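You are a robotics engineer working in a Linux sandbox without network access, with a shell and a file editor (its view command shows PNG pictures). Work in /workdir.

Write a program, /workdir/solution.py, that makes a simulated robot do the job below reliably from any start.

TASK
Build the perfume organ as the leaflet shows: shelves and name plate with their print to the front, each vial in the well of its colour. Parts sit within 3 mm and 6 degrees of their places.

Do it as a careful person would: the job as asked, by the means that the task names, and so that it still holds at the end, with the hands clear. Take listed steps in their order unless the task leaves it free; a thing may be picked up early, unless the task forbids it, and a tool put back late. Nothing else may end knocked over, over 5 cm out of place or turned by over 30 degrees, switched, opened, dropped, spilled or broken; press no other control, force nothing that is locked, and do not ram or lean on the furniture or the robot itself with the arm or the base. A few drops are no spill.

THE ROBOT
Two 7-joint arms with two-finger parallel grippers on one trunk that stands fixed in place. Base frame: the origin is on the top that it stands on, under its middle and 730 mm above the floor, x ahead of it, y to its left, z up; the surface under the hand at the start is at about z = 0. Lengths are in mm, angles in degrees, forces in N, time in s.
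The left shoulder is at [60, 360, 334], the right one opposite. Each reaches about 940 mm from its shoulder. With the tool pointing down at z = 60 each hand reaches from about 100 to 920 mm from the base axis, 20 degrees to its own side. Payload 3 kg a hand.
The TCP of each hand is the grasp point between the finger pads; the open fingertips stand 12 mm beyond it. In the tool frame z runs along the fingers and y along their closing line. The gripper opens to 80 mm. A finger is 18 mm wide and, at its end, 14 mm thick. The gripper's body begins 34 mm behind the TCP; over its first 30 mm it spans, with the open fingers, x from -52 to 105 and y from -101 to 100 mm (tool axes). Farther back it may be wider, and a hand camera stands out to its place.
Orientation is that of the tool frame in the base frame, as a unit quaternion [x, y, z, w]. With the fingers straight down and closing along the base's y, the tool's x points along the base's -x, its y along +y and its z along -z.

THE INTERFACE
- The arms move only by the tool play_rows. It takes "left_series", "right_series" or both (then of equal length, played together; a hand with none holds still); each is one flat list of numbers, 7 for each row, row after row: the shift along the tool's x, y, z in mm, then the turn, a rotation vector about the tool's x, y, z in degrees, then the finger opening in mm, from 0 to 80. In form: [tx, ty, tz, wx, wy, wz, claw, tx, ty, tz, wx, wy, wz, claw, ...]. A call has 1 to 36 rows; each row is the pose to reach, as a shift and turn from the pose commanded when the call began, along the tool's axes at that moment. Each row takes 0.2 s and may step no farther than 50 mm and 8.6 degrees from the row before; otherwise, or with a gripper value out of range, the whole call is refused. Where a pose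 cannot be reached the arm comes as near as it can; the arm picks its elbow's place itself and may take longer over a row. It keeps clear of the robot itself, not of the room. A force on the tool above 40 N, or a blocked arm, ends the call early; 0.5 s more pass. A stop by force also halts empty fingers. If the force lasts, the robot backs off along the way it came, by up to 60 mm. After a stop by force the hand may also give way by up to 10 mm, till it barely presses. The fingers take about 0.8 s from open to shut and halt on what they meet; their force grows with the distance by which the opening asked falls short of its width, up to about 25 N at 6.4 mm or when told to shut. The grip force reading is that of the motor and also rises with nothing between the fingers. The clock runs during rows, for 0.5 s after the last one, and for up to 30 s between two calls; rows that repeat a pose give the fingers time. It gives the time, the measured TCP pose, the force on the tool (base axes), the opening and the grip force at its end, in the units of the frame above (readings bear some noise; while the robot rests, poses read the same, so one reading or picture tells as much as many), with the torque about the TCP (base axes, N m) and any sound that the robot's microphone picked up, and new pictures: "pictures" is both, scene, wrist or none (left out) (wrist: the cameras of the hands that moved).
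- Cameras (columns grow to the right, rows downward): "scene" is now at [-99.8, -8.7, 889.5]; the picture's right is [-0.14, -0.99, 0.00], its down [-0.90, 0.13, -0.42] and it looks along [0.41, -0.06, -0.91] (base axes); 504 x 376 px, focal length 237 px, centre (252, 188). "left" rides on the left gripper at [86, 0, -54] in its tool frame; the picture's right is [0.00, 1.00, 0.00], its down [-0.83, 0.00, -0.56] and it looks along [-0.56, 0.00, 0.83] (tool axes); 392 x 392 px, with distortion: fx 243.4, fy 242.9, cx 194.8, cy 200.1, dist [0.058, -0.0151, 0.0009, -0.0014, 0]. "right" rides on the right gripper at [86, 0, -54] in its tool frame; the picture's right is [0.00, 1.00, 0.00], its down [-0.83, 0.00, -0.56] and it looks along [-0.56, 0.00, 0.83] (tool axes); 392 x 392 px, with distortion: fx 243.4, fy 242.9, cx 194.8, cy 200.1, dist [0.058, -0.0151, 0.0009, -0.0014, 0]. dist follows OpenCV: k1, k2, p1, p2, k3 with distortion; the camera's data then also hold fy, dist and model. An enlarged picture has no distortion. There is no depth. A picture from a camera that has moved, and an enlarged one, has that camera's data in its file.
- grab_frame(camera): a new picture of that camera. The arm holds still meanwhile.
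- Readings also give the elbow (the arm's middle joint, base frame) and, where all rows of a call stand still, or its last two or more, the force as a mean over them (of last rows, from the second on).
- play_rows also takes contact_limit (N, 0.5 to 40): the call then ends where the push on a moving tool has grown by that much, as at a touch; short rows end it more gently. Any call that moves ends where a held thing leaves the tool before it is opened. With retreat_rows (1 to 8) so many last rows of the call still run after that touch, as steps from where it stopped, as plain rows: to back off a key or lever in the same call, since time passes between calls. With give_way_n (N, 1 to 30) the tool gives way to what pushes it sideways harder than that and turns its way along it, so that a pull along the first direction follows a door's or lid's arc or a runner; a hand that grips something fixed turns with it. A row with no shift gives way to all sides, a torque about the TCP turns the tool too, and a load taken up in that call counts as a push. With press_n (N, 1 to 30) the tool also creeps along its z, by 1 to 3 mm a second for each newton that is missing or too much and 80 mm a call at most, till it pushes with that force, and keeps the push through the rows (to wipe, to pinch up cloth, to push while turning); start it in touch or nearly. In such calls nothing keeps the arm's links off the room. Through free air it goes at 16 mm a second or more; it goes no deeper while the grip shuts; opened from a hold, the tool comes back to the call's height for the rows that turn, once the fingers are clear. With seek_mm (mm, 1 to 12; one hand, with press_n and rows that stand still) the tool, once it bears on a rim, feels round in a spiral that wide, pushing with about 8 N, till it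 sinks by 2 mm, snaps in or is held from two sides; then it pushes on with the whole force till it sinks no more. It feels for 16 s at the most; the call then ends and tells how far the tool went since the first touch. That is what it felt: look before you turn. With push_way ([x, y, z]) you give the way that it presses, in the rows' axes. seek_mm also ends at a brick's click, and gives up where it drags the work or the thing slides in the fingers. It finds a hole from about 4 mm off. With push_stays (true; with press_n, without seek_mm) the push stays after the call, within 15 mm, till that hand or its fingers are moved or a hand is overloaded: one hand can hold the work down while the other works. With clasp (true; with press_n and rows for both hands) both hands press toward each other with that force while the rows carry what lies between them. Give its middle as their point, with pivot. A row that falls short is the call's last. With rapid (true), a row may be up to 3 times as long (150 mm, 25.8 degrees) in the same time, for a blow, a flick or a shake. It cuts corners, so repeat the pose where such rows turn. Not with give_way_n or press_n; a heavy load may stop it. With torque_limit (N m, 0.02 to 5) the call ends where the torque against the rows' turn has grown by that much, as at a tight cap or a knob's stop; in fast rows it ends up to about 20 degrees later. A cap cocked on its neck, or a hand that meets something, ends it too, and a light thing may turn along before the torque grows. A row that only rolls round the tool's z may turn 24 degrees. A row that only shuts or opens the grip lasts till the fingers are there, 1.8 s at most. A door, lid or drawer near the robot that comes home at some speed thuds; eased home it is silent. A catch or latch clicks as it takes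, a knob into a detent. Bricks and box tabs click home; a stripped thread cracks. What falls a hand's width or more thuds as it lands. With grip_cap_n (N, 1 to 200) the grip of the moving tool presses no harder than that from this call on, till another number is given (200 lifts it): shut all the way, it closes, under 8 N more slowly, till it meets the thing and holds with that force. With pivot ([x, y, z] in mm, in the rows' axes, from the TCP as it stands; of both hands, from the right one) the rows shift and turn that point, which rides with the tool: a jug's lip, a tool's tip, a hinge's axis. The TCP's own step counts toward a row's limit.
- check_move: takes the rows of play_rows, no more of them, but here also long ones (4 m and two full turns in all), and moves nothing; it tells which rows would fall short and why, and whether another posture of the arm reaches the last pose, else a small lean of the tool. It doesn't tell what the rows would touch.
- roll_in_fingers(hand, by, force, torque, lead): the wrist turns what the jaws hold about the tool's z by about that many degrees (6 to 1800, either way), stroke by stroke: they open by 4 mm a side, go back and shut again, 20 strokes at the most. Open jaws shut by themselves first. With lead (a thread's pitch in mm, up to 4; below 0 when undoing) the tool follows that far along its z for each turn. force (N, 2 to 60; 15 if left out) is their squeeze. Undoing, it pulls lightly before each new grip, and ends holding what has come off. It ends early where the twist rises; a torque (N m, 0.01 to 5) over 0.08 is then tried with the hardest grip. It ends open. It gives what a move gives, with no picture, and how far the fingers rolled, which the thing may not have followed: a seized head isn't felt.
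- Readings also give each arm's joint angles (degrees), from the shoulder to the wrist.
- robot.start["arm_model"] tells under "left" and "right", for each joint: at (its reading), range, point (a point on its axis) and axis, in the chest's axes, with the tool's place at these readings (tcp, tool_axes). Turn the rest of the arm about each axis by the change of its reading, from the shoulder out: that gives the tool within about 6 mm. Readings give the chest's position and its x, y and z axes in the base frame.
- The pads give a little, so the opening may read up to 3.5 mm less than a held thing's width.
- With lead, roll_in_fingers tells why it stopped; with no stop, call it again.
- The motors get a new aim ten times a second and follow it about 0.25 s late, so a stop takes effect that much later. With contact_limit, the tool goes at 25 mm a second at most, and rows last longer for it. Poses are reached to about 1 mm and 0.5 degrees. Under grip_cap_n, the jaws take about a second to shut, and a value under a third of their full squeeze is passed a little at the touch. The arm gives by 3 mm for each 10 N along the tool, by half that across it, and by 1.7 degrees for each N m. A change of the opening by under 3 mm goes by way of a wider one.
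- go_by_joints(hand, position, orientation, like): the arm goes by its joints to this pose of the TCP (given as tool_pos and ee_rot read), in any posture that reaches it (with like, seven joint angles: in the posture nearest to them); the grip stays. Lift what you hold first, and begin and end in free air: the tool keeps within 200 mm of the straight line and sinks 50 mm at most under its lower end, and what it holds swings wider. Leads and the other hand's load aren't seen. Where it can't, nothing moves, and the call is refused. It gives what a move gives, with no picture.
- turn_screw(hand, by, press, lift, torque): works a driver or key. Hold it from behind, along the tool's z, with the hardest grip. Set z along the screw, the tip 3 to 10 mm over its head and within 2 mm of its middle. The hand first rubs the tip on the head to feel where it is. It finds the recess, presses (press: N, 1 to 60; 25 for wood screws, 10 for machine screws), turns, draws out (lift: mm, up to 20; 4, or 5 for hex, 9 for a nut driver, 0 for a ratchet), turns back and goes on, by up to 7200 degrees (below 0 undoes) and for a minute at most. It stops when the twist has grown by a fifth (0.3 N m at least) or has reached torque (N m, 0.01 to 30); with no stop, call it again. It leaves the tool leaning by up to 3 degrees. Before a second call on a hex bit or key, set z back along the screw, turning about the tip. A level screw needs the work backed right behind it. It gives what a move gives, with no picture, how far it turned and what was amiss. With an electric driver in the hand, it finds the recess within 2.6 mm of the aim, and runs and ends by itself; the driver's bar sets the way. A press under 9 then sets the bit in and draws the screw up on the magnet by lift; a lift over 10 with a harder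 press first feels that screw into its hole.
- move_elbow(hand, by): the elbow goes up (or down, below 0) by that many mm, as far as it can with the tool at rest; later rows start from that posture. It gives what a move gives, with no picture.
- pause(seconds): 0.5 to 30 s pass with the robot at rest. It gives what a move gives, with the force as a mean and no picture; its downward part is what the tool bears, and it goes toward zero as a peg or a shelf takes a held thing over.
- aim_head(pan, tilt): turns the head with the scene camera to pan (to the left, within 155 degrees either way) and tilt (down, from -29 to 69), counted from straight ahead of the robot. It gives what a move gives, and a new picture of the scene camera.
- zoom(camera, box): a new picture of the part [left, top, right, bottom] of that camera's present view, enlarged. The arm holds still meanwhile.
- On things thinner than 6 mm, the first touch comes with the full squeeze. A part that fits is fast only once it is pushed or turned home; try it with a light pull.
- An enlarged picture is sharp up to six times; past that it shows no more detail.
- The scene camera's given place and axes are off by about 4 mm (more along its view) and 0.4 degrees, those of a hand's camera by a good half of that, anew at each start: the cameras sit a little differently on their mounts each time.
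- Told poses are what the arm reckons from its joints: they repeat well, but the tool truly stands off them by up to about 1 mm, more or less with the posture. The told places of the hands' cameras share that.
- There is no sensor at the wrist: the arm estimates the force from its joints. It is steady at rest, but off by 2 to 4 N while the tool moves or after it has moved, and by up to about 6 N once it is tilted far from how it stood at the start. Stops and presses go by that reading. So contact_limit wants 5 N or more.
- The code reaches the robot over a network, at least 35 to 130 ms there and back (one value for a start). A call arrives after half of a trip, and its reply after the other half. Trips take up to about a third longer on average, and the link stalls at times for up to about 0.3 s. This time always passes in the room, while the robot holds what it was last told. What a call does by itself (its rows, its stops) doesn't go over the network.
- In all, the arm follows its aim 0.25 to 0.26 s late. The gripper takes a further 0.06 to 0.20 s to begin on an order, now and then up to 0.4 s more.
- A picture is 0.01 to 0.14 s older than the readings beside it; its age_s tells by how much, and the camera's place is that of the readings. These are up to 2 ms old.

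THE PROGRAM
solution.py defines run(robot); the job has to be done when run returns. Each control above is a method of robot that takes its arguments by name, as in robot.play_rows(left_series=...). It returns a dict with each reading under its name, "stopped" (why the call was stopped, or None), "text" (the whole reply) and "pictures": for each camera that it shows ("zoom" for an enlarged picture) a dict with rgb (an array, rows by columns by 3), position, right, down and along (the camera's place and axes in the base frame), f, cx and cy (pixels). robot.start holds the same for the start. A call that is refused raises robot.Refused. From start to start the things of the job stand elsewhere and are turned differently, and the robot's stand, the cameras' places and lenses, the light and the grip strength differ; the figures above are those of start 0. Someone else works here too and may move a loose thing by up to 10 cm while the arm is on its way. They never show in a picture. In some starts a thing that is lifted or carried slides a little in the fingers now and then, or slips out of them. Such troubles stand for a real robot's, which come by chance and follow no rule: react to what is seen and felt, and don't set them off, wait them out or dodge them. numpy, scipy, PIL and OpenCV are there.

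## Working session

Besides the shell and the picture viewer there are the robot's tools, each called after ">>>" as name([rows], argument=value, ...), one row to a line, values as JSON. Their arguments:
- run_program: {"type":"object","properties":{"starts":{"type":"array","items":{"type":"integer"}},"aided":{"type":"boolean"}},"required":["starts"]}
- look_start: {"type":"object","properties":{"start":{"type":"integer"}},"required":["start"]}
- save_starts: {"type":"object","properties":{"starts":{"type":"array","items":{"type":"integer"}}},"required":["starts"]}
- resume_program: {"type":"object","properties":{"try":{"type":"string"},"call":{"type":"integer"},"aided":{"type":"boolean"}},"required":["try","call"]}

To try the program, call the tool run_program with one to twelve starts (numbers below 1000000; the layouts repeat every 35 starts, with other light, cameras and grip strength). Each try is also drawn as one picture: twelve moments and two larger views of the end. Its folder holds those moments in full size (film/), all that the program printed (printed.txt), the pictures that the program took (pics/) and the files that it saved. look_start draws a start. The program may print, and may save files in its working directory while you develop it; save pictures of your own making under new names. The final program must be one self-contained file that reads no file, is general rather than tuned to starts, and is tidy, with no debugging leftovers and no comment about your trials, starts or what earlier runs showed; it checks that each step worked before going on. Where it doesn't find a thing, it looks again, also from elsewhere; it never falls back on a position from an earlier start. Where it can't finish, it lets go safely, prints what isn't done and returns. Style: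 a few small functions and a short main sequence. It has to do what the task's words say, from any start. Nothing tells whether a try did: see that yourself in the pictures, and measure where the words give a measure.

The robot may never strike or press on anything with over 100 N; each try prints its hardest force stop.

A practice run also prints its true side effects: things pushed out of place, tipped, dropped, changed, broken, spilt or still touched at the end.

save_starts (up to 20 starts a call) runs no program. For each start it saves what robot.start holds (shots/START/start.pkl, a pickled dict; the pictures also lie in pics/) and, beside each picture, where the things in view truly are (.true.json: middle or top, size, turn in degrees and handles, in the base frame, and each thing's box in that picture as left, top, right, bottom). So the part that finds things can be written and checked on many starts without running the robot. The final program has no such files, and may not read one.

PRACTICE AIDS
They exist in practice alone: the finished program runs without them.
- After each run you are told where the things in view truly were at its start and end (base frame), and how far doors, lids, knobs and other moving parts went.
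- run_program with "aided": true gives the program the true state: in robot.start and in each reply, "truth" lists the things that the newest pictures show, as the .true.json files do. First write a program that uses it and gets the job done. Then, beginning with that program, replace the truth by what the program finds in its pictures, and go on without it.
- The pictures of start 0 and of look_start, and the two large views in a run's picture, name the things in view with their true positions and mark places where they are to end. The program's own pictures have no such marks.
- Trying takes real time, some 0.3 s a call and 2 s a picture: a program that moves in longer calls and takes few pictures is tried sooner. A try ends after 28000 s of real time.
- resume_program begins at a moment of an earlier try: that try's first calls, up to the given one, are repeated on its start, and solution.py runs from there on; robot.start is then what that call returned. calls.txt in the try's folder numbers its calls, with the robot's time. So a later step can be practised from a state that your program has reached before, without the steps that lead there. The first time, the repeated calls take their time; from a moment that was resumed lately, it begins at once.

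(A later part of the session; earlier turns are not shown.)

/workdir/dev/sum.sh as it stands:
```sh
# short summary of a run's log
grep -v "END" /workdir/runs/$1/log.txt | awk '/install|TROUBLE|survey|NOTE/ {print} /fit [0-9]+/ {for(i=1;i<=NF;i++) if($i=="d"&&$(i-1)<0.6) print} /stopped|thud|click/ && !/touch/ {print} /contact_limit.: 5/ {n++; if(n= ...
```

>>> run_program(starts=[6,15])

```text
start 6: the program ran to its end; ended at 268 s after 208 calls; force stops 1, the hardest at 40 N; side effects: none; picture: runs/021_start6/film.png
truly, at the start (base frame, mm): organ base middle [211.0, 8.0, 8.0], turned -82.0 degrees; stepped side middle [355.0, -333.0, 52.0], turned -88.0 degrees; stepped side middle [357.0, -379.0, 52.0], turned -88.0 degrees; green organ shelf middle [328.0, 299.0, 20.0], turned -81.0 degrees; black essence vial middle [423.0, -227.0, 43.0], turned -88.0 degrees; red essence vial middle [277.0, -178.0, 43.0], turned -88.0 degrees; blue essence vial middle [353.0, -285.0, 43.0], turned -88.0 degrees; pink organ shelf middle [390.0, 348.0, 20.0], turned -86.0 degrees; pink essence vial middle [421.0, -172.0, 43.0], turned -88.0 degrees; purple essence vial middle [281.0, -288.0, 43.0], turned -88.0 degrees; white essence vial middle [351.0, -230.0, 43.0], turned -88.0 degrees; cream organ shelf middle [259.0, 288.0, 20.0], turned -81.0 degrees; yellow essence vial middle [349.0, -175.0, 43.0], turned -88.0 degrees; orange essence vial middle [425.0, -282.0, 43.0], turned -88.0 degrees; green essence vial middle [279.0, -233.0, 43.0], turned -88.0 degrees; name plate middle [467.0, 321.0, 21.0], turned -81.0 degrees
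truly, at the end (base frame, mm): organ base middle [211.0, 8.0, 8.0], turned -82.0 degrees; stepped side middle [240.0, -84.0, 54.0], turned -82.0 degrees; stepped side middle [214.0, 104.0, 54.0], turned -82.0 degrees; green organ shelf middle [328.0, 299.0, 20.0], turned -81.0 degrees; black essence vial middle [423.0, -227.0, 43.0], turned -88.0 degrees; red essence vial middle [277.0, -178.0, 43.0], turned -88.0 degrees; blue essence vial middle [353.0, -285.0, 43.0], turned -88.0 degrees; pink organ shelf middle [227.0, 11.0, 68.0], turned -82.0 degrees; pink essence vial middle [421.0, -172.0, 43.0], turned -88.0 degrees; purple essence vial middle [281.0, -288.0, 43.0], turned -88.0 degrees; white essence vial middle [351.0, -230.0, 43.0], turned -88.0 degrees; cream organ shelf middle [271.0, 16.0, 96.0], turned -82.0 degrees; yellow essence vial middle [349.0, -175.0, 43.0], turned -88.0 degrees; orange essence vial middle [425.0, -282.0, 43.0], turned -88.0 degrees; green essence vial middle [279.0, -233.0, 43.0], turned -88.0 degrees; name plate middle [467.0, 321.0, 21.0], turned -81.0 degrees
no hand can bring the teal shelf to its place
no hand can bring the teal shelf to its place
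no hand can bring the teal shelf to its place
no hand can bring the teal shelf to its place
no hand can bring the teal shelf to its place
no hand can bring the teal shelf to its place
no hand can bring the teal shelf to its place
no hand can bring the teal shelf to its place
no hand can bring the teal shelf to its place
no hand can bring the teal shelf to its place
no hand can bring the teal shelf to its place
no hand can bring the teal shelf to its place
not done: ['teal shelf', 'yellow vial', 'orange vial', 'green vial', 'pink vial', 'purple vial', 'white vial', 'black vial', 'red vial', 'blue vial', 'name plate']

start 15: the program ran to its end; ended at 492 s after 400 calls; force stops 0; side effects: none; picture: runs/021_start15/film.png
truly, at the start (base frame, mm): organ base middle [351.0, -14.0, 8.0], turned 21.0 degrees; stepped side middle [345.0, -351.0, 52.0], turned -89.0 degrees; stepped side middle [346.0, -397.0, 52.0], turned -89.0 degrees; green organ shelf middle [347.0, 268.0, 20.0], turned -89.0 degrees; black essence vial middle [414.0, -246.0, 43.0], turned -89.0 degrees; red essence vial middle [269.0, -194.0, 43.0], turned -89.0 degrees; blue essence vial middle [343.0, -303.0, 43.0], turned -89.0 degrees; pink organ shelf middle [417.0, 269.0, 20.0], turned -89.0 degrees; pink essence vial middle [413.0, -191.0, 43.0], turned -89.0 degrees; purple essence vial middle [272.0, -304.0, 43.0], turned -89.0 degrees; white essence vial middle [342.0, -248.0, 43.0], turned -89.0 degrees; cream organ shelf middle [194.0, 272.0, 14.0], turned 74.0 degrees; yellow essence vial middle [341.0, -193.0, 43.0], turned -89.0 degrees; orange essence vial middle [415.0, -301.0, 43.0], turned -89.0 degrees; green essence vial middle [270.0, -249.0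, 43.0], turned -89.0 degrees; name plate middle [487.0, 270.0, 21.0], turned -89.0 degrees
truly, at the end (base frame, mm): organ base middle [351.0, -14.0, 8.0], turned 21.0 degrees; stepped side middle [434.0, 35.0, 54.0], turned 21.0 degrees; stepped side middle [257.0, -33.0, 54.0], turned 21.0 degrees; green organ shelf middle [362.0, -40.0, 40.0], turned 21.0 degrees; black essence vial middle [414.0, -246.0, 43.0], turned -89.0 degrees; red essence vial middle [269.0, -194.0, 43.0], turned -89.0 degrees; blue essence vial middle [343.0, -303.0, 43.0], turned -89.0 degrees; pink organ shelf middle [346.0, 2.0, 68.0], turned 21.0 degrees; pink essence vial middle [293.0, -19.0, 100.0], turned 21.0 degrees; purple essence vial middle [211.0, -119.0, 34.0], turned 40.0 degrees; white essence vial middle [342.0, -248.0, 43.0], turned -89.0 degrees; cream organ shelf middle [329.0, 42.0, 96.0], turned 21.0 degrees; yellow essence vial middle [277.0, 21.0, 128.0], turned 21.0 degrees; orange essence vial middle [330.0, 42.0, 128.0], turned 21.0 degrees; green essence vial middle [381.0, 62.0, 128.0], turned 21.0 degrees; name plate middle [487.0, 270.0, 21.0], turned -89.0 degrees
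the left arm finds no way
the left arm finds no way
the left arm finds no way
the purple vial is not to be seen
the purple vial is not to be seen
the purple vial is not to be seen
the purple vial is not to be seen
the purple vial is not to be seen
the purple vial is not to be seen
the purple vial is not to be seen
the purple vial is not to be seen
the purple vial is not to be seen
not done: ['purple vial', 'white vial', 'black vial', 'red vial', 'blue vial', 'name plate']
```

```bash
cd /workdir; sed -n 22,50p runs/021_start6/log.txt | cut -c1-260; echo; grep -n "40 N\|above" runs/021_start6/log.txt | cut -c1-400; echo ------; bash dev/sum.sh 021_start15 | head -50
```

```text
  82   44 #19     r 28  [217.0, 12.1, 44.5] gap 79.9 F [3.5, 1.0, 1.2]  err [ 2.1 -0.4 -1.3]
  85   46 #20     r 11 {'contact_limit': 6} [216.6, 12.6, 28.2] gap 79.9 F [1.3, 0.4, 2.9] stopped in row 9 (right hand): touch err [1.7 0.1 7.4]
  90   49 #21     r 30 {'press_n': 25} [218.8, 13.4, 28.5] gap 79.9 F [2.8, 0.5, 0.9] stops so far: 1, the hardest at 40 N | stopped in row 12 (right hand): the force on the tool passed its limit at 40 N (the readings are from after the stop); the commanded po
  93   51 #22     r 6  [219.1, 13.1, 58.2] gap 79.9 F [1.8, 0.3, 0.2] stops so far: 1, the hardest at 40 N err [ 0.3 -0.3 -0.3]
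  93   51 #22 survey 2
 100   57 #24     r 28  [220.0, -800.3, 419.0] gap 79.9 F [1.3, 0.1, -0.8] stops so far: 1, the hardest at 40 N err [ 0.  -0.3 -1. ]
 106   57 #28 install left side
 106   57 #28 route left side
 112   57 #30   -> right [  0.    33.    75.   -15.69  15.69  89.  ] 
 121   70 #33     r 13  [394.8, -336.6, 163.9] gap 79.9 F [1.7, 1.4, 0.9] stops so far: 1, the hardest at 40 N err [0.6 0.3 0.1]
 124   72 #36     r 3  [397.4, -407.0, 164.3] gap 79.9 F [0.9, 2.7, -0.3] stops so far: 1, the hardest at 40 N err [ 0.2 -0.2  0.4]
 126   72 #37   fit 1 left side 0.91 d [ 4.56 -8.6   0.59 -0.73  0.21  0.11] at [ 354.7 -378.2    4.3  -87.4    0.5]
 126   72 #37 pick right left side
 128   74 #39     r 3  [404.3, -376.2, 121.0] gap 24.0 F [2.0, 0.7, -0.7] stops so far: 1, the hardest at 40 N err [ 0.2  0.2 -0.1]
 129   74 #40   fit 2 left side 0.90 d [ 0.73  0.53  0.15  0.2  -0.27 -0.05] at [ 355.2 -378.9    4.4  -87.5    0.3]
 130   76 #41     r 5  [393.5, -376.9, 92.4] gap 24.0 F [2.2, 1.4, -0.2] stops so far: 1, the hardest at 40 N err [0.1 0.2 0. ]
 133   78 #42     r 7 {'contact_limit': 7} [389.0, -377.8, 79.3] gap 24.0 F [2.2, 1.1, 0.0] stops so far: 1, the hardest at 40 N err [ 0.4 -0.5  0.1]
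 135   79 #43     r 2  [389.0, -377.8, 79.3] gap 7.3 F [2.2, 1.0, 0.1] stops so far: 1, the hardest at 40 N err [ 0.2 -0.2  0. ]
 138   81 #44     r 7  [389.3, -377.8, 109.0] gap 7.3 F [1.2, 0.5, -1.9] stops so far: 1, the hardest at 40 N err [ 0.4 -0.1 -0.3]
 138   81 #44 put right
 150   87 #46     r 22  [248.6, 113.1, 150.5] gap 7.3 F [1.6, 1.3, -0.6] stops so far: 1, the hardest at 40 N err [-1.6 -0.  -1.4]
 151   87 #47   fit 3 base 0.98 d [ 3.67 -6.47  0.74  0.01  0.17 -0.24] at [209.    8.    1.6 -82.    0.2]
 156   87 #48   fit 4 left side 1.00 d [ 0.08  1.99 -0.49  0.62  0.22 -0.15] at [216.  108.7  75.8 -81.8   0.5]
 160   89 #49     r 4  [244.3, 108.5, 107.2] gap 7.3 F [0.8, 1.0, -0.5] stops so far: 1, the hardest at 40 N err [0.7 0.  0.2]
 161   89 #50   fit 5 base 1.00 d [ 0.52  0.59 -0.33 -0.04  0.07  0.06] at [209.7   7.5   1.2 -82.    0.1]
 165   91 #51     r 6  [245.4, 108.5, 96.9] gap 7.3 F [1.0, 1.8, -1.5] stops so far: 1, the hardest at 40 N err [-0.3  0.1 -0.3]
 170   93 #52     r 9 {'contact_limit': 5} [245.6, 108.4, 89.1] gap 7.3 F [0.8, 1.3, -0.5] stops so far: 1, the hardest at 40 N err [-0.1 -0.  -0.1]
 173   95 #53     r 4  [248.9, 108.9, 89.9] gap 7.3 F [0.8, 2.2, 0.3] stops so far: 1, the hardest at 40 N err [-0.  -0.  -0.3]
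 177   97 #54     r 10  [245.1, 108.5, 88.6] gap 7.3 F [1.1, 1.4, -0.1] stops so far: 1, the hardest at 40 N err [0.1 0.2 0.1]

24:  90   49 #21     r 30 {'press_n': 25} [218.8, 13.4, 28.5] gap 79.9 F [2.8, 0.5, 0.9] stops so far: 1, the hardest at 40 N | stopped in row 12 (right hand): the force on the tool passed its limit at 40 N (the readings are from after the stop); the commanded pose is now the measured one err [-102.9    0.8    0.3]
25:  93   51 #22     r 6  [219.1, 13.1, 58.2] gap 79.9 F [1.8, 0.3, 0.2] stops so far: 1, the hardest at 40 N err [ 0.3 -0.3 -0.3]
27: 100   57 #24     r 28  [220.0, -800.3, 419.0] gap 79.9 F [1.3, 0.1, -0.8] stops so far: 1, the hardest at 40 N err [ 0.  -0.3 -1. ]
31: 121   70 #33     r 13  [394.8, -336.6, 163.9] gap 79.9 F [1.7, 1.4, 0.9] stops so far: 1, the hardest at 40 N err [0.6 0.3 0.1]
32: 124   72 #36     r 3  [397.4, -407.0, 164.3] gap 79.9 F [0.9, 2.7, -0.3] stops so far: 1, the hardest at 40 N err [ 0.2 -0.2  0.4]
35: 128   74 #39     r 3  [404.3, -376.2, 121.0] gap 24.0 F [2.0, 0.7, -0.7] stops so far: 1, the hardest at 40 N err [ 0.2  0.2 -0.1]
37: 130   76 #41     r 5  [393.5, -376.9, 92.4] gap 24.0 F [2.2, 1.4, -0.2] stops so far: 1, the hardest at 40 N err [0.1 0.2 0. ]
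38: 133   78 #42     r 7 {'contact_limit': 7} [389.0, -377.8, 79.3] gap 24.0 F [2.2, 1.1, 0.0] stops so far: 1, the hardest at 40 N err [ 0.4 -0.5  0.1]
39: 135   79 #43     r 2  [389.0, -377.8, 79.3] gap 7.3 F [2.2, 1.0, 0.1] stops so far: 1, the hardest at 40 N err [ 0.2 -0.2  0. ]
40: 138   81 #44     r 7  [389.3, -377.8, 109.0] gap 7.3 F [1.2, 0.5, -1.9] stops so far: 1, the hardest at 40 N err [ 0.4 -0.1 -0.3]
42: 150   87 #46     r 22  [248.6, 113.1, 150.5] gap 7.3 F [1.6, 1.3, -0.6] stops so far: 1, the hardest at 40 N err [-1.6 -0.  -1.4]
45: 160   89 #49     r 4  [244.3, 108.5, 107.2] gap 7.3 F [0.8, 1.0, -0.5] stops so far: 1, the hardest at 40 N err [0.7 0.  0.2]
47: 165   91 #51     r 6  [245.4, 108.5, 96.9] gap 7.3 F [1.0, 1.8, -1.5] stops so far: 1, the hardest at 40 N err [-0.3  0.1 -0.3]
48: 170   93 #52     r 9 {'contact_limit': 5} [245.6, 108.4, 89.1] gap 7.3 F [0.8, 1.3, -0.5] stops so far: 1, the hardest at 40 N err [-0.1 -0.  -0.1]
49: 173   95 #53     r 4  [248.9, 108.9, 89.9] gap 7.3 F [0.8, 2.2, 0.3] stops so far: 1, the hardest at 40 N err [-0.  -0.  -0.3]
50: 177   97 #54     r 10  [245.1, 108.5, 88.6] gap 7.3 F [1.1, 1.4, -0.1] stops so far: 1, the hardest at 40 N err [0.1 0.2 0.1]
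51: 182  100 #55     r 9 {'contact_limit': 5} [244.8, 108.2, 81.4] gap 7.3 F [0.9, 1.7, -1.2] stops so far: 1, the hardest at 40 N err [ 0.3 -0.1  0.4]
52: 184  101 #56     r 2  [244.8, 108.2, 81.4] gap 24.3 F [0.5, 1.6, -0.7] stops so far: 1, the hardest at 40 N err [ 0.2 -0.   0.2]
53: 186  102 #57     r 6  [254.9, 109.6, 109.0] gap 24.3 F [1.9, 1.5, 0.3] stops so far: 1, the hardest at 40 N err [-0.2 -0.1 -0.4]
54: 188  104 #59     r 3  [240.4, 143.5, 167.7] gap 24.3 F [0.7, 1.1, 0.1] stops so far: 1, the hardest at 40 N err [0.3 0.5 0.3]
55: 190  105 #62     r 3  [250.0, 73.7, 166.9] gap 24.3 F [1.5, 1.4, 1.0] stops so far: 1, the hardest at 40 N err [ 0.1 -0.  -0.4]
62: 197  110 #67     r 12  [392.0, -290.9, 163.9] gap 24.3 F [1.0, 1.9, -0.8] stops so far: 1, the hardest at 40 N err [-0.1  0.1 -0.1]
63: 200  111 #70     r 3  [394.7, -360.9, 163.6] gap 24.3 F [1.6, 1.1, -1.4] stops so far: 1, the hardest at 40 N err [-0.4  0.  -0.3]
66: 203  113 #73     r 3  [402.6, -330.1, 121.6] gap 24.3 F [1.5, 1.3, 0.6] stops so far: 1, the hardest at 40 N err [ 0.2  0.7 -0.4]
68: 206  115 #75     r 5  [391.0, -331.7, 92.6] gap 24.3 F [1.6, 2.0, 0.1] stops so far: 1, the hardest at 40 N err [-0.1 -0.6 -0.3]
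69: 208  117 #76     r 7 {'contact_limit': 7} [386.1, -331.2, 80.3] gap 24.3 F [1.1, 2.3, -0.2] stops so far: 1, the hardest at 40 N err [-0.1  0.1  0.5]
70: 210  118 #77     r 2  [386.2, -331.2, 80.3] gap 7.3 F [1.0, 2.3, 0.4] stops so far: 1, the hardest at 40 N err [0.1 0.  0.2]
71: 214  120 #78     r 7  [386.5, -331.4, 110.4] gap 7.3 F [1.3, 1.3, -0.5] stops so far: 1, the hardest at 40 N err [ 0.3 -0.2  0.2]
73: 222  124 #80     r 13  [272.8, -79.0, 152.1] gap 7.3 F [2.0, 0.6, 0.1] stops so far: 1, the hardest at 40 N err [ 1.2  0.7 -0.5]
76: 228  126 #83     r 4  [269.1, -79.6, 108.3] gap 7.3 F [2.0, 1.6, -0.9] stops so far: 1, the hardest at 40 N err [-0.4  0.3  0.1]
78: 233  128 #85     r 6  [271.6, -79.8, 98.2] gap 7.3 F [1.6, 1.1, 0.0] stops so far: 1, the hardest at 40 N err [ 0.2 -0.2 -0.5]
79: 238  130 #86     r 9 {'contact_limit': 5} [271.5, -79.8, 91.0] gap 7.3 F [1.1, 2.0, -0.4] stops so far: 1, the hardest at 40 N err [ 0.1 -0.2  0.3]
80: 241  131 #87     r 4  [274.3, -79.5, 91.9] gap 7.3 F [1.1, 1.8, -1.3] stops so far: 1, the hardest at 40 N err [-0.3 -0.3  0.2]
81: 246  134 #88     r 10  [270.7, -79.9, 90.1] gap 7.3 F [0.9, 1.6, -0.8] stops so far: 1, the hardest at 40 N err [ 0.1 -0.2  0.1]
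82: 251  136 #89     r 9 {'contact_limit': 5} [270.6, -79.7, 82.9] gap 7.3 F [0.5, 1.8, 1.1] stops so far: 1, the hardest at 40 N err [0.5 0.1 0.4]
83: 252  138 #90     r 2  [270.6, -79.8, 82.8] gap 24.3 F [1.1, 2.3, -0.2] stops so far: 1, the hardest at 40 N err [ 0.2 -0.1  0.1]
84: 254  140 #91     r 6  [280.8, -78.9, 110.2] gap 24.3 F [1.2, 1.5, -1.0] stops so far: 1, the hardest at 40 N err [-0.3 -0.4 -0.6]
85: 255  141 #93     r 3  [266.3, -44.3, 167.2] gap 24.3 F [2.9, 1.5, -0.2] stops so far: 1, the hardest at 40 N err [-0.3  0.6 -0.5]
86: 258  142 #96     r 3  [275.9, -114.3, 167.9] gap 24.3 F [1.3, 1.3, -0.5] stops so far: 1, the hardest at 40 N err [-0.5 -0.1  0.4]
93: 273  152 #102     r 4  [275.8, 232.8, 109.6] gap 24.3 F [1.8, 1.5, -0.1] stops so far: 1, the hardest at 40 N err [-0.5  0.  -0. ]
94: 277  154 #105     r 3  [263.4, 301.7, 111.8] gap 24.3 F [2.4, -0.1, -0.3] stops so far: 1, the hardest at 40 N err [-0.4  0.1  0. ]
98: 281  157 #108     r 3  [264.1, 259.8, 75.6] gap 41.3 F [1.4, 0.0, 1.6] stops so far: 1, the hardest at 40 N err [ 0.3 -0.5 -0.6]
100: 284  159 #110     r 5  [263.9, 260.3, 44.8] gap 41.3 F [1.3, 1.2, 0.6] stops so far: 1, the hardest at 40 N err [ 0.2  0.  -0.4]
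101: 287  161 #111     r 7 {'contact_limit': 7} [263.7, 260.8, 31.9] gap 41.3 F [1.8, 0.1, 1.4] stops so far: 1, the hardest at 40 N err [-0.   0.5  0.7]
102: 290  162 #112     r 2  [263.7, 260.8, 31.8] gap 27.0 F [1.8, 0.1, 1.8] stops so far: 1, the hardest at 40 N err [-0.   0.2  0.2]
103: 293  164 #113     r 7  [264.1, 260.3, 61.6] gap 27.0 F [1.6, 0.5, -1.3] stops so far: 1, the hardest at 40 N err [ 0.4 -0.4 -0.1]
105: 299  167 #115     r 11  [271.1, -10.9, 177.9] gap 27.0 F [2.2, 1.8, 1.0] stops so far: 1, the hardest at 40 N err [-0.8  0.2 -0. ]
110: 306  170 #118     r 4  [273.8, -11.8, 135.2] gap 27.0 F [1.3, 1.4, -0.6] stops so far: 1, the hardest at 40 N err [-0.8 -0.3  0.3]
114: 312  172 #120     r 6  [274.7, -11.8, 122.6] gap 27.0 F [1.3, -0.3, 0.0] stops so far: 1, the hardest at 40 N err [-0.4 -0.6  0.1]
115: 317  175 #121     r 11 {'contact_limit': 5} [274.7, -10.9, 114.0] gap 27.0 F [2.3, 0.3, -0.6] stops so far: 1, the hardest at 40 N err [-0.4  0.3  0.5]
116: 321  177 #122     r 10 {'contact_limit': 5} [275.1, -10.7, 108.1] gap 27.0 F [1.3, 0.2, 2.6] stops so far: 1, the hardest at 40 N | stopped in row 7 (right hand): touch err [0.  0.5 4.1]
117: 323  178 #123     r 2  [275.1, -10.6, 108.0] gap 41.9 F [1.7, 0.3, 1.3] stops so far: 1, the hardest at 40 N err [ 0.   0.1 -0.1]
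118: 325  180 #124     r 6  [275.2, -11.1, 138.0] gap 41.9 F [1.4, -0.1, 0.3] stops so far: 1, the hardest at 40 N err [ 0.2 -0.4 -0. ]
119: 328  181 #126     r 3  [279.3, -46.1, 190.0] gap 41.9 F [0.5, 1.4, -0.7] stops so far: 1, the hardest at 40 N err [-0.3 -0.1 -0.1]
120: 331  183 #129     r 3  [270.6, 23.6, 190.5] gap 41.9 F [1.5, 0.1, 0.6] stops so far: 1, the hardest at 40 N err [0.5 0.2 0.4]
127: 338  187 #134     r 8  [403.6, 293.2, 108.8] gap 41.9 F [1.8, 0.1, 0.1] stops so far: 1, the hardest at 40 N err [ 0.5 -0.1 -1.5]
128: 341  188 #137     r 3  [397.2, 362.6, 112.5] gap 41.9 F [2.3, 0.4, 0.5] stops so far: 1, the hardest at 40 N err [ 0.3 -0.4  0.7]
132: 345  190 #140     r 3  [392.5, 319.5, 76.3] gap 41.9 F [2.8, 1.1, 1.6] stops so far: 1, the hardest at 40 N err [ 0.  -0.3  0.1]
134: 348  192 #142     r 5  [392.4, 319.8, 45.3] gap 41.9 F [1.9, 0.4, 0.9] stops so far: 1, the hardest at 40 N err [ 0.  -0.2  0.2]
135: 350  194 #143     r 7 {'contact_limit': 7} [392.5, 320.5, 31.6] gap 41.9 F [2.0, 1.8, 1.7] stops so far: 1, the hardest at 40 N err [0.1 0.5 0.5]
136: 352  196 #144     r 2  [392.6, 320.4, 31.6] gap 27.0 F [1.7, 1.8, 1.7] stops so far: 1, the hardest at 40 N err [0.2 0.1 0.3]
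137: 357  198 #145     r 7  [392.4, 320.2, 60.7] gap 27.0 F [1.3, 0.8, -0.7] stops so far: 1, the hardest at 40 N err [-0.1 -0.1 -0.8]
139: 365  201 #147     r 13  [230.5, -16.5, 149.3] gap 27.0 F [1.2, 1.0, -1.3] stops so far: 1, the hardest at 40 N err [-0.8  0.6  1.3]
144: 372  203 #150     r 4  [231.0, -17.3, 107.1] gap 27.0 F [0.3, 0.8, 0.8] stops so far: 1, the hardest at 40 N err [-0.1 -0.1  0.1]
148: 377  205 #152     r 5  [230.9, -17.3, 95.8] gap 27.0 F [1.2, 0.3, 0.5] stops so far: 1, the hardest at 40 N err [-0.3 -0.  -0.3]
149: 382  208 #153     r 10 {'contact_limit': 5} [231.1, -17.3, 87.1] gap 27.0 F [1.6, -0.2, 0.2] stops so far: 1, the hardest at 40 N err [-0.1 -0.  -0. ]
150: 387  210 #154     r 9 {'contact_limit': 5} [231.3, -16.6, 79.4] gap 27.0 F [1.8, 0.6, 1.0] stops so far: 1, the hardest at 40 N | stopped in row 9 (right hand): touch err [0.1 0.7 1.8]
151: 389  211 #155     r 2  [231.3, -16.6, 79.3] gap 41.9 F [1.7, 0.5, -0.4] stops so far: 1, the hardest at 40 N err [ 0.   0.  -0.1]
152: 391  213 #156     r 6  [231.3, -16.9, 109.2] gap 41.9 F [1.3, 0.9, -0.1] stops so far: 1, the hardest at 40 N err [-0.1 -0.2 -0.1]
153: 393  214 #158     r 3  [235.1, -51.8, 164.0] gap 41.9 F [1.7, 1.9, 0.2] stops so far: 1, the hardest at 40 N err [-0.6  0.2 -0.2]
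154: 396  216 #161     r 3  [226.4, 17.7, 164.7] gap 41.9 F [1.8, 0.0, 0.1] stops so far: 1, the hardest at 40 N err [0.3 0.4 0.5]
162: 408  224 #164     r 27  [220.8, -800.3, 418.5] gap 41.9 F [2.8, 1.0, -0.1] stops so far: 1, the hardest at 40 N err [ 0.8 -0.3 -1.5]
------
  21   12 #11 survey 1
  46   12 #15 install left side
 147   76 #49 install right side
 240  131 #87 install cream shelf
 282  159 #107   fit 20 right side 0.53 d [-0.33  0.45 -0.64  0.12  0.02 -0.09] at [435.2  33.9   5.2  20.5   0.1]
 314  175 #121 install rose shelf
 357  196 #142   fit 36 right side 0.00 d [ 0.  0.  0.  0.  0. -0.] at [434.9  34.1   6.3  20.6   0.2]
 384  209 #153 install teal shelf
 428  232 #174   fit 48 right side 0.00 d [ 0. -0.  0. -0. -0.  0.] at [435.7  34.2   7.1  20.8   0.2]
 453  245 #185 install yellow vial
 535  293 #221 install orange vial
 594  325 #253 install green vial
 657  357 #285 install pink vial
 725  393 #318 install purple vial
 739  393 #323   -> left [   0.    0.   63.   -0.    0. -110.] ('NOTE spot', array([ 240.,   80.,    0., -135.,    0.]))
 778  419 #341 survey 2
 796  426 #347   NOTE purple vial [436.5 360.7 166.6 -16.2   0.2] False
 796  426 #347 install purple vial
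 797  426 #347 survey 3
 812  431 #353   NOTE purple vial [440.  359.  167.5 -16.2   0. ] False
 812  431 #353 install purple vial
 846  447 #358   fit 81 purple vial 0.56 d [-0.51  0.05  1.18  0.01  0.12 -0.  ] at [ 209.7 -120.1   29.1   45.1    0.3]
 856  453 #361 survey 4
 874  463 #368   NOTE purple vial None False
 874  463 #368 install purple vial
 874  463 #368 survey 5
 883  463 #372   NOTE purple vial None False
 883  463 #372 install purple vial
 883  463 #372 survey 6
 892  463 #376   NOTE purple vial None False
 892  463 #376 install purple vial
 892  463 #376 survey 7
 902  463 #380   NOTE purple vial None False
 902  463 #380 install purple vial
 902  463 #380 survey 8
 911  463 #384   NOTE purple vial None False
 911  463 #384 install purple vial
 911  463 #384 survey 9
 920  463 #388   NOTE purple vial None False
 920  463 #388 install purple vial
 920  463 #388 survey 10
 928  463 #392   NOTE purple vial None False
 928  463 #392 install purple vial
 928  463 #392 survey 11
 937  463 #396   NOTE purple vial None False
 937  463 #396 install purple vial
 937  463 #396 survey 12
 946  463 #400   NOTE purple vial None False
 946  463 #400 install purple vial
```

```bash
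cd /workdir; grep -n "install purple" runs/021_start15/log.txt | head -1; awk '/install purple/{f=1} f' runs/021_start15/log.txt | head -90 | cut -c1-230
```

```text
305: 725  393 #318 install purple vial
 725  393 #318 install purple vial
 725  393 #318 route purple vial
 730  393 #319   check: left hand would fall short: row 9 (row 9: the arm would meet the other arm; short by 8.0 mm and 2.0 degrees; another posture of the arm reaches the last pose)
 730  393 #320   check: left hand would fall short: row 9 (row 9: the arm would meet the other arm; short by 11.0 mm and 3.0 degrees; another posture of the arm reaches the last pose)
 731  393 #321   check: left hand would fall short: row 9 (row 9: the arm would meet the other arm; short by 9.0 mm and 2.0 degrees; another posture of the arm reaches the last pose)
 739  393 #323   -> left [   0.    0.   63.   -0.    0. -110.] ('NOTE spot', array([ 240.,   80.,    0., -135.,    0.]))
 744  393 #324   check: left hand would fall short: row 18, 20, 21, 22, 23, 24 (row 18: the arm would meet the other arm; short by 11.0 mm and 8.0 degrees; no clear posture reaches the last pose from here; it does with the t
 755  408 #327     l 10  [281.4, -271.4, 155.7] gap 34.0 F [1.7, 2.7, 2.3]  err [ 0.2  0.3 -0.4]
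 759  411 #330     l 2  [270.3, -304.3, 155.4] gap 34.0 F [2.7, 1.6, 0.5]  err [ 0.3  0.5 -0.3]
 760  411 #331   fit 79 purple vial 0.95 d [ 0.01  0.25  1.66 -0.6  -0.36 -0.02] at [ 270.9 -304.3    9.3  -88.8    0.1]
 760  411 #331 pick left purple vial
 762  412 #333     l 2  [271.1, -304.9, 117.2] gap 34.0 F [1.3, 0.8, 0.9]  err [ 0.3 -0.4 -0.1]
 763  412 #334   fit 80 purple vial 0.96 d [ 0.03 -0.69  0.39  0.   -0.05 -0.  ] at [ 270.2 -304.4    9.7  -88.8    0.1]
 765  414 #335     l 5  [269.8, -304.7, 86.9] gap 34.0 F [0.9, 2.0, 1.6]  err [-0.3 -0.3  0.2]
 767  416 #336     l 7 {'contact_limit': 7} [270.7, -304.4, 72.3] gap 34.0 F [0.8, 2.3, -0.1]  err [ 0.5  0.  -0.4]
 769  417 #337     l 2  [270.7, -304.3, 72.3] gap 19.6 F [0.8, 2.6, 0.1]  err [ 0.3  0.1 -0.2]
 773  419 #338     l 7  [270.7, -304.6, 103.3] gap 19.7 F [-1.0, 1.4, 0.8]  err [ 0.1 -0.2  0.9]
 773  419 #338 set_down left
 775  419 #339   check: left hand would fall short: row 5 (row 5: the arm would meet the other arm; short by 13.0 mm and 0.0 degrees; another posture of the arm reaches the last pose)
 776  419 #340   check: left hand would fall short: row 5, 6 (row 5: the arm would meet the other arm; short by 10.0 mm and 0.0 degrees; another posture of the arm reaches the last pose)
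 778  419 #341   check: left hand would fall short: row 5, 6, 7 (row 5: the arm would meet the other arm; short by 8.0 mm and 0.0 degrees; another posture of the arm reaches the last pose)
 778  419 #341 PRINT the left arm finds no way
 778  419 #341 survey 2
 791  426 #343     l 24  [436.6, 361.4, 229.2] gap 19.6 F [-0.3, 1.3, -1.4]  err [-3.4  1.4 -0.8]
 796  426 #347   NOTE purple vial [436.5 360.7 166.6 -16.2   0.2] False
 796  426 #347 install purple vial
 796  426 #347 put left
 797  426 #347 PRINT the left arm finds no way
 797  426 #347 survey 3
 807  431 #349     l 2  [440.0, 359.6, 230.1] gap 19.6 F [-0.5, 1.7, -0.8]  err [ 0.  -0.4  0.1]
 812  431 #353   NOTE purple vial [440.  359.  167.5 -16.2   0. ] False
 812  431 #353 install purple vial
 812  431 #353 put left
 814  431 #353 PRINT the left arm finds no way
 814  431 #353 let_go left
 822  431 #354 set_down left
 845  447 #357     l 24  [208.7, -118.9, 90.6] gap 19.5 F [2.5, 0.9, -0.2]  err [-0.8  0.8 -2. ]
 846  447 #358   fit 81 purple vial 0.56 d [-0.51  0.05  1.18  0.01  0.12 -0.  ] at [ 209.7 -120.1   29.1   45.1    0.3]
 853  450 #359     l 18 {'contact_limit': 5} [210.4, -118.9, 69.1] gap 19.5 F [1.2, 1.1, -0.1] stopped in row 13 (left hand): touch err [ 0.6  0.6 11.7]
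 854  451 #360     l 2  [210.3, -118.9, 69.1] gap 34.4 F [1.0, 0.9, -0.5]  err [-0.1  0.   0. ]
 856  453 #361     l 6  [210.1, -119.3, 98.9] gap 34.4 F [0.1, 0.7, -1.0]  err [-0.1 -0.4 -0.2]
 856  453 #361 survey 4
 868  463 #364     l 20  [221.5, 800.2, 420.3] gap 34.4 F [1.4, 2.1, -1.5]  err [1.5 0.2 0.3]
 874  463 #368   NOTE purple vial None False
 874  463 #368 install purple vial
 874  463 #368 PRINT the purple vial is not to be seen
 874  463 #368 survey 5
 883  463 #372   NOTE purple vial None False
 883  463 #372 install purple vial
 883  463 #372 PRINT the purple vial is not to be seen
 883  463 #372 survey 6
 892  463 #376   NOTE purple vial None False
 892  463 #376 install purple vial
 892  463 #376 PRINT the purple vial is not to be seen
 892  463 #376 survey 7
 902  463 #380   NOTE purple vial None False
 902  463 #380 install purple vial
 902  463 #380 PRINT the purple vial is not to be seen
 902  463 #380 survey 8
 911  463 #384   NOTE purple vial None False
 911  463 #384 install purple vial
 911  463 #384 PRINT the purple vial is not to be seen
 911  463 #384 survey 9
 920  463 #388   NOTE purple vial None False
 920  463 #388 install purple vial
 920  463 #388 PRINT the purple vial is not to be seen
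 920  463 #388 survey 10
 928  463 #392   NOTE purple vial None False
 928  463 #392 install purple vial
 928  463 #392 PRINT the purple vial is not to be seen
 928  463 #392 survey 11
 937  463 #396   NOTE purple vial None False
 937  463 #396 install purple vial
 937  463 #396 PRINT the purple vial is not to be seen
 937  463 #396 survey 12
 946  463 #400   NOTE purple vial None False
 946  463 #400 install purple vial
 946  463 #400 PRINT the purple vial is not to be seen
 946  463 #400 PRINT not done: ['purple vial', 'white vial', 'black vial', 'red vial', 'blue vial', 'name plate']
```

```bash
cd /workdir && ls && wc -l src/*.py && cat src/a_geometry.py src/b_kit.py
```

```text
dev
pics
runs
shots
solution.py
src
start0
  160 src/a_geometry.py
   77 src/b_kit.py
  148 src/c_fit.py
  111 src/d_search.py
  175 src/e_arm.py
  126 src/f_parts.py
  350 src/g_bench.py
 1147 total
"""Builds the perfume organ in the order of its leaflet.

Every part is a small solid model. It is found in the head camera's pictures by colour and outline, fitted
to the edges in a hand camera's pictures, carried to its place, and looked at again once it is let go.
Poses are 4 x 4 matrices; lengths are in mm and angles in degrees.
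"""
import itertools
from dataclasses import dataclass
from functools import cached_property, lru_cache

import cv2
import numpy as np
from scipy.ndimage import gaussian_filter1d, maximum_filter1d
from scipy.spatial.transform import Rotation


# ---------------------------------------------------------------- poses

def shift(x=0.0, y=0.0, z=0.0):
    pose = np.eye(4)
    pose[:3, 3] = x, y, z
    return pose


def turn(x=0.0, y=0.0, z=0.0):
    pose = np.eye(4)
    pose[:3, :3] = Rotation.from_rotvec([x, y, z], degrees=True).as_matrix()
    return pose


def step(six):
    return shift(*six[:3]) @ turn(*six[3:])


def inv(pose):
    return np.linalg.inv(pose)


def between(a, b):
    """The shift and rotation vector that lead from pose a to pose b, in a's axes."""
    d = inv(a) @ b
    return np.r_[d[:3, 3], Rotation.from_matrix(d[:3, :3]).as_rotvec(degrees=True)]


def carry(pose, points):
    return points @ pose[:3, :3].T + pose[:3, 3]


def norm(v):
    return np.linalg.norm(v, axis=-1)


def unit(v):
    return v / np.maximum(norm(v), 1e-9)[..., None]


def heading(pose):
    return np.degrees(np.arctan2(pose[1, 0], pose[0, 0]))


def wrap(angle):
    return (angle + 180) % 360 - 180


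def downward(yaw):
    """The tool pointing down, its camera on the side that yaw tells."""
    return turn(z=yaw) @ turn(x=180)


def straight(a, b, pitch=30.0, twist=7.0):
    """The poses on the straight way from a to b, a left out."""
    six = between(a, b)
    n = int(max(norm(six[:3]) / pitch, norm(six[3:]) / twist) + 0.999)
    return [a @ step(six * k / n) for k in range(1, n + 1)]


# ---------------------------------------------------------------- solids

def line(a, b, pitch=3.0):
    """Edge samples along a line: rows of point and direction."""
    a, b = np.array(a, float), np.array(b, float)
    n = max(2, int(norm(b - a) / pitch))
    share = (np.arange(n)[:, None] + 0.75) / (n + 0.5)
    return np.hstack([a + share * (b - a), np.tile(unit(b - a), (n, 1))])


def loop(corners, pitch=3.0):
    return np.vstack([line(a, b, pitch) for a, b in zip(corners, np.roll(corners, -1, 0))])


def rectangle(x, y, z, half_x, half_y):
    return np.array([[x + i * half_x, y + j * half_y, z] for i, j in ((-1, -1), (1, -1), (1, 1), (-1, 1))])


def prism(corners, along, pitch=3.0):
    corners = np.array(corners, float)
    return np.vstack([loop(corners, pitch), loop(corners + along, pitch)]
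                     + [line(c, c + along, pitch) for c in corners])


def circle(x, y, z, radius, n=24):
    a = np.arange(n) * 2 * np.pi / n
    c, s, o = np.cos(a), np.sin(a), np.zeros(n)
    return np.c_[x + radius * c, y + radius * s, z + o, -s, c, o]


class Shape:
    """Boxes (x0, x1, y0, y1, z0, z1) and upright rods (x, y, radius, z0, z1), with the edges that show on
    them and spots (point, normal, colour) that tell their colours."""

    def __init__(self, boxes=(), rods=(), edges=(), spots=()):
        self.boxes = np.array(boxes, float).reshape(-1, 3, 2)
        self.rods = np.array(rods, float).reshape(-1, 5)
        self.edges = np.vstack([np.zeros((0, 6)), *edges])
        self.spots = np.vstack([np.zeros((0, 9)), *spots])
        around = [[[x - r, x + r], [y - r, y + r], [z0, z1]] for x, y, r, z0, z1 in self.rods]
        self.blocks = np.vstack([self.boxes, np.reshape(around, (-1, 3, 2))])
        self.corners = np.array([c for b in self.blocks for c in itertools.product(*b)])
        self.middle = (self.corners.min(0) + self.corners.max(0)) / 2

    @cached_property
    def wire(self):
        """Points along the edges of the solid's boxes and round its rods."""
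        cages = [prism(rectangle(*b[:2].mean(1), b[2, 0], *np.ptp(b[:2], axis=1) / 2), (0, 0, np.ptp(b[2])), 6.0)
                 for b in self.boxes]
        rings = [circle(x, y, z, r, 16) for x, y, r, z0, z1 in self.rods for z in np.linspace(z0, z1, 4)]
        return np.vstack(cages + rings)[:, :3]

    def distance(self, points):
        """How far points lie outside the solid; below zero inside."""
        x, y, z = np.moveaxis(points, -1, 0)
        d = np.full(x.shape, np.inf)
        for (x0, x1), (y0, y1), (z0, z1) in self.boxes:
            d = np.minimum(d, np.max([x0 - x, x - x1, y0 - y, y - y1, z0 - z, z - z1], 0))
        for x0, y0, r, z0, z1 in self.rods:
            d = np.minimum(d, np.max([np.hypot(x - x0, y - y0) - r, z0 - z, z - z1], 0))
        return d

    def outline(self, eye):
        """The edges, with the flanks of the rods as they show from the eye."""
        flanks = []
        for x, y, r, z0, z1 in self.rods:
            way = np.arctan2(eye[1] - y, eye[0] - x)
            half = np.arccos(min(1.0, r / np.hypot(eye[0] - x, eye[1] - y)))
            for a in (way - half, way + half):
                foot = x + r * np.cos(a), y + r * np.sin(a)
                flanks.append(line((*foot, z0 + 1), (*foot, z1 - 1), 2.0))
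        return np.vstack([self.edges, *flanks])


def clearance(shape, pose, solids, enough=30.0):
    """The least gap between a solid and the other solids (shape, pose)."""
    least, box = enough, carry(pose, shape.corners)
    for other, place in solids:
        other_box = carry(place, other.corners)
        if max(*(box.min(0) - other_box.max(0)), *(other_box.min(0) - box.max(0))) < least:
            seen_from_other = inv(place) @ pose
            least = min(least, other.distance(carry(seen_from_other, shape.wire)).min(),
                        shape.distance(carry(inv(seen_from_other), other.wire)).min())
    return least


# ---------------------------------------------------------------- the kit
# A part's frame: the origin under its middle, x to the right as seen from the front, y to the back, z up.

BASE_TOP, SLOT_FLOOR, SIDE_X, SIDE_Y, PLATE_Y, PLATE_FLOOR = 16.0, 6.0, 95.0, 16.0, -72.0, 7.0
STEP_Y, STEP_Z, PEG = (44.0, 0.0, -44.0), (82.0, 54.0, 26.0), 14.0
SHELF_TOP, WELL_X, WELL_FLOOR = 16.0, (-56.0, 0.0, 56.0), 6.0
VIAL_TOP, PLATE_TOP, TRAY_TOP = 68.0, 34.0, 12.0
LEAFLET = {"cream": ("yellow", "orange", "green"), "rose": ("pink", "purple", "white"),
           "teal": ("black", "red", "blue")}
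COLOURS = {  # CIE Lab of a face that looks up, where the table is a grey of 170
    "wood": (55, 6, 24), "walnut": (36, 4, 5), "slot": (14, 1, 1), "gold": (69, 2, 42), "enamel": (18, -4, 5),
    "cream": (82, -1, 11), "rose": (65, 19, 2), "teal": (39, -12, 2), "glass": (20, 9, 9),
    "yellow": (76, -2, 62), "orange": (55, 30, 47), "green": (57, -37, 30), "pink": (55, 42, -4), "white": (87, -1, 0),
    "purple": (38, 30, -36), "black": (22, 1, -1), "red": (46, 44, 25), "blue": (40, 11, -42)}
UP, FRONT, BACK = (0, 0, 1), (0, -1, 0), (0, 1, 0)


def patch(colour, normal, xs, ys, zs):
    return np.array([[*point, *normal, *COLOURS[colour]] for point in itertools.product(xs, ys, zs)])


def belt(colour, radius, zs):
    return np.vstack([patch(colour, (x / radius, y / radius, 0), [x], [y], zs) for x, y in circle(0, 0, 0, radius, 8)[:, :2]])


def upright(x, y, z, half_x, half_z):
    return rectangle(x, z, y, half_x, half_z)[:, [0, 2, 1]]


def base_shape():
    slots = [rectangle(x, SIDE_Y, BASE_TOP, 4.5, 66.45) for x in (-SIDE_X, SIDE_X)]
    slots.append(rectangle(0, PLATE_Y, BASE_TOP, 70.45, 3.45))
    return Shape(boxes=[(-115, 115, -92, 92, 0, BASE_TOP)],
                 edges=[prism(rectangle(0, 0, 0, 114.9, 91.9), (0, 0, BASE_TOP), 5.0), *map(loop, slots)],
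                 spots=[patch("walnut", UP, (0, -108, -55, 55, 108), (0, -85, 85), [BASE_TOP]),
                        patch("slot", UP, (-SIDE_X, SIDE_X), (-40, 16, 72), [BASE_TOP]),
                        patch("slot", UP, (-60, -20, 20, 60), [PLATE_Y], [BASE_TOP])])


def side_shape():
    steps = list(zip(STEP_Y, STEP_Z))
    profile = [(-4, -66, 0), (-4, 66, 0)] + [(-4, y + d, z) for y, z in steps for d in (22, -22)]
    return Shape(boxes=[(-4, 4, y - 22, 66, 0, z) for y, z in steps],
                 rods=[(0, y, 3.5, z, z + PEG - 2.5) for y, z in steps], edges=[prism(profile, (8, 0, 0), 2.5)],
                 spots=[patch("wood", UP, [0], (y - 14, y + 14), [z]) for y, z in steps]
                 + [patch("wood", (x / 4, 0, 0), [x], [y], (15, z - 5)) for y, z in steps for x in (-4, 4)])


def shelf_shape(colour):
    rims = [circle(x, 0, SHELF_TOP, 14.3) for x in WELL_X] + [circle(x, 0, SHELF_TOP, 4.25, 12) for x in (-95, 95)]
    prints = [loop(upright(x, -21, 7.85, 22.1, 5.1), 4.0) for x in WELL_X]
    wells = list(zip(WELL_X, LEAFLET[colour]))
    return Shape(boxes=[(-108, 108, -21, 21, 0.5, SHELF_TOP)],
                 edges=[prism(rectangle(0, 0, 0.5, 108, 21), (0, 0, SHELF_TOP - 0.5), 4.0), *rims, *prints],
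                 spots=[patch(colour, UP, (28, -28, -80, 80, -103, 103), (-14, 14), [SHELF_TOP]),
                        patch(colour, BACK, WELL_X, [21], [8])]
                 + [patch(hue, FRONT, [x], [-21], [8]) for x, hue in wells]
                 + [patch(hue, UP, [x], [0], [SHELF_TOP - 5]) for x, hue in wells])


def vial_shape(colour):
    rings = ((1.2, 13.35), (9, 13.7), (43, 13.7), (52.2, 10.55), (67, 10.55), (VIAL_TOP, 9.5))
    return Shape(rods=[(0, 0, 13.7, 1, 44), (0, 0, 10.55, 52.2, 67)], edges=[circle(0, 0, z, r, 32) for z, r in rings],
                 spots=[patch(colour, UP, (-4.5, 4.5), (-4.5, 4.5), [VIAL_TOP]), belt(colour, 10.55, [60]),
                        belt(colour, 13.7, [36]), belt("glass", 13.0, [46.5])])


def plate_shape():
    ends = [line((x, -2, PLATE_TOP), (x, 2, PLATE_TOP), 0.6) for x in (-69.8, 69.8)]
    xs = (0, -64, -43, -21, 21, 43, 64)
    return Shape(boxes=[(-70, 70, -3, 3, 0, PLATE_TOP)],
                 edges=[prism(rectangle(0, 0, 0, 69.8, 2.75), (0, 0, PLATE_TOP), 2.0), *ends,
                        loop(upright(0, -3, 22, 68.3, 10.7))],
                 spots=[patch("gold", UP, xs, [0], [PLATE_TOP]), patch("gold", BACK, xs, [3], [22]),
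                        patch("enamel", FRONT, xs, [-3], (15, 28.5))])
```

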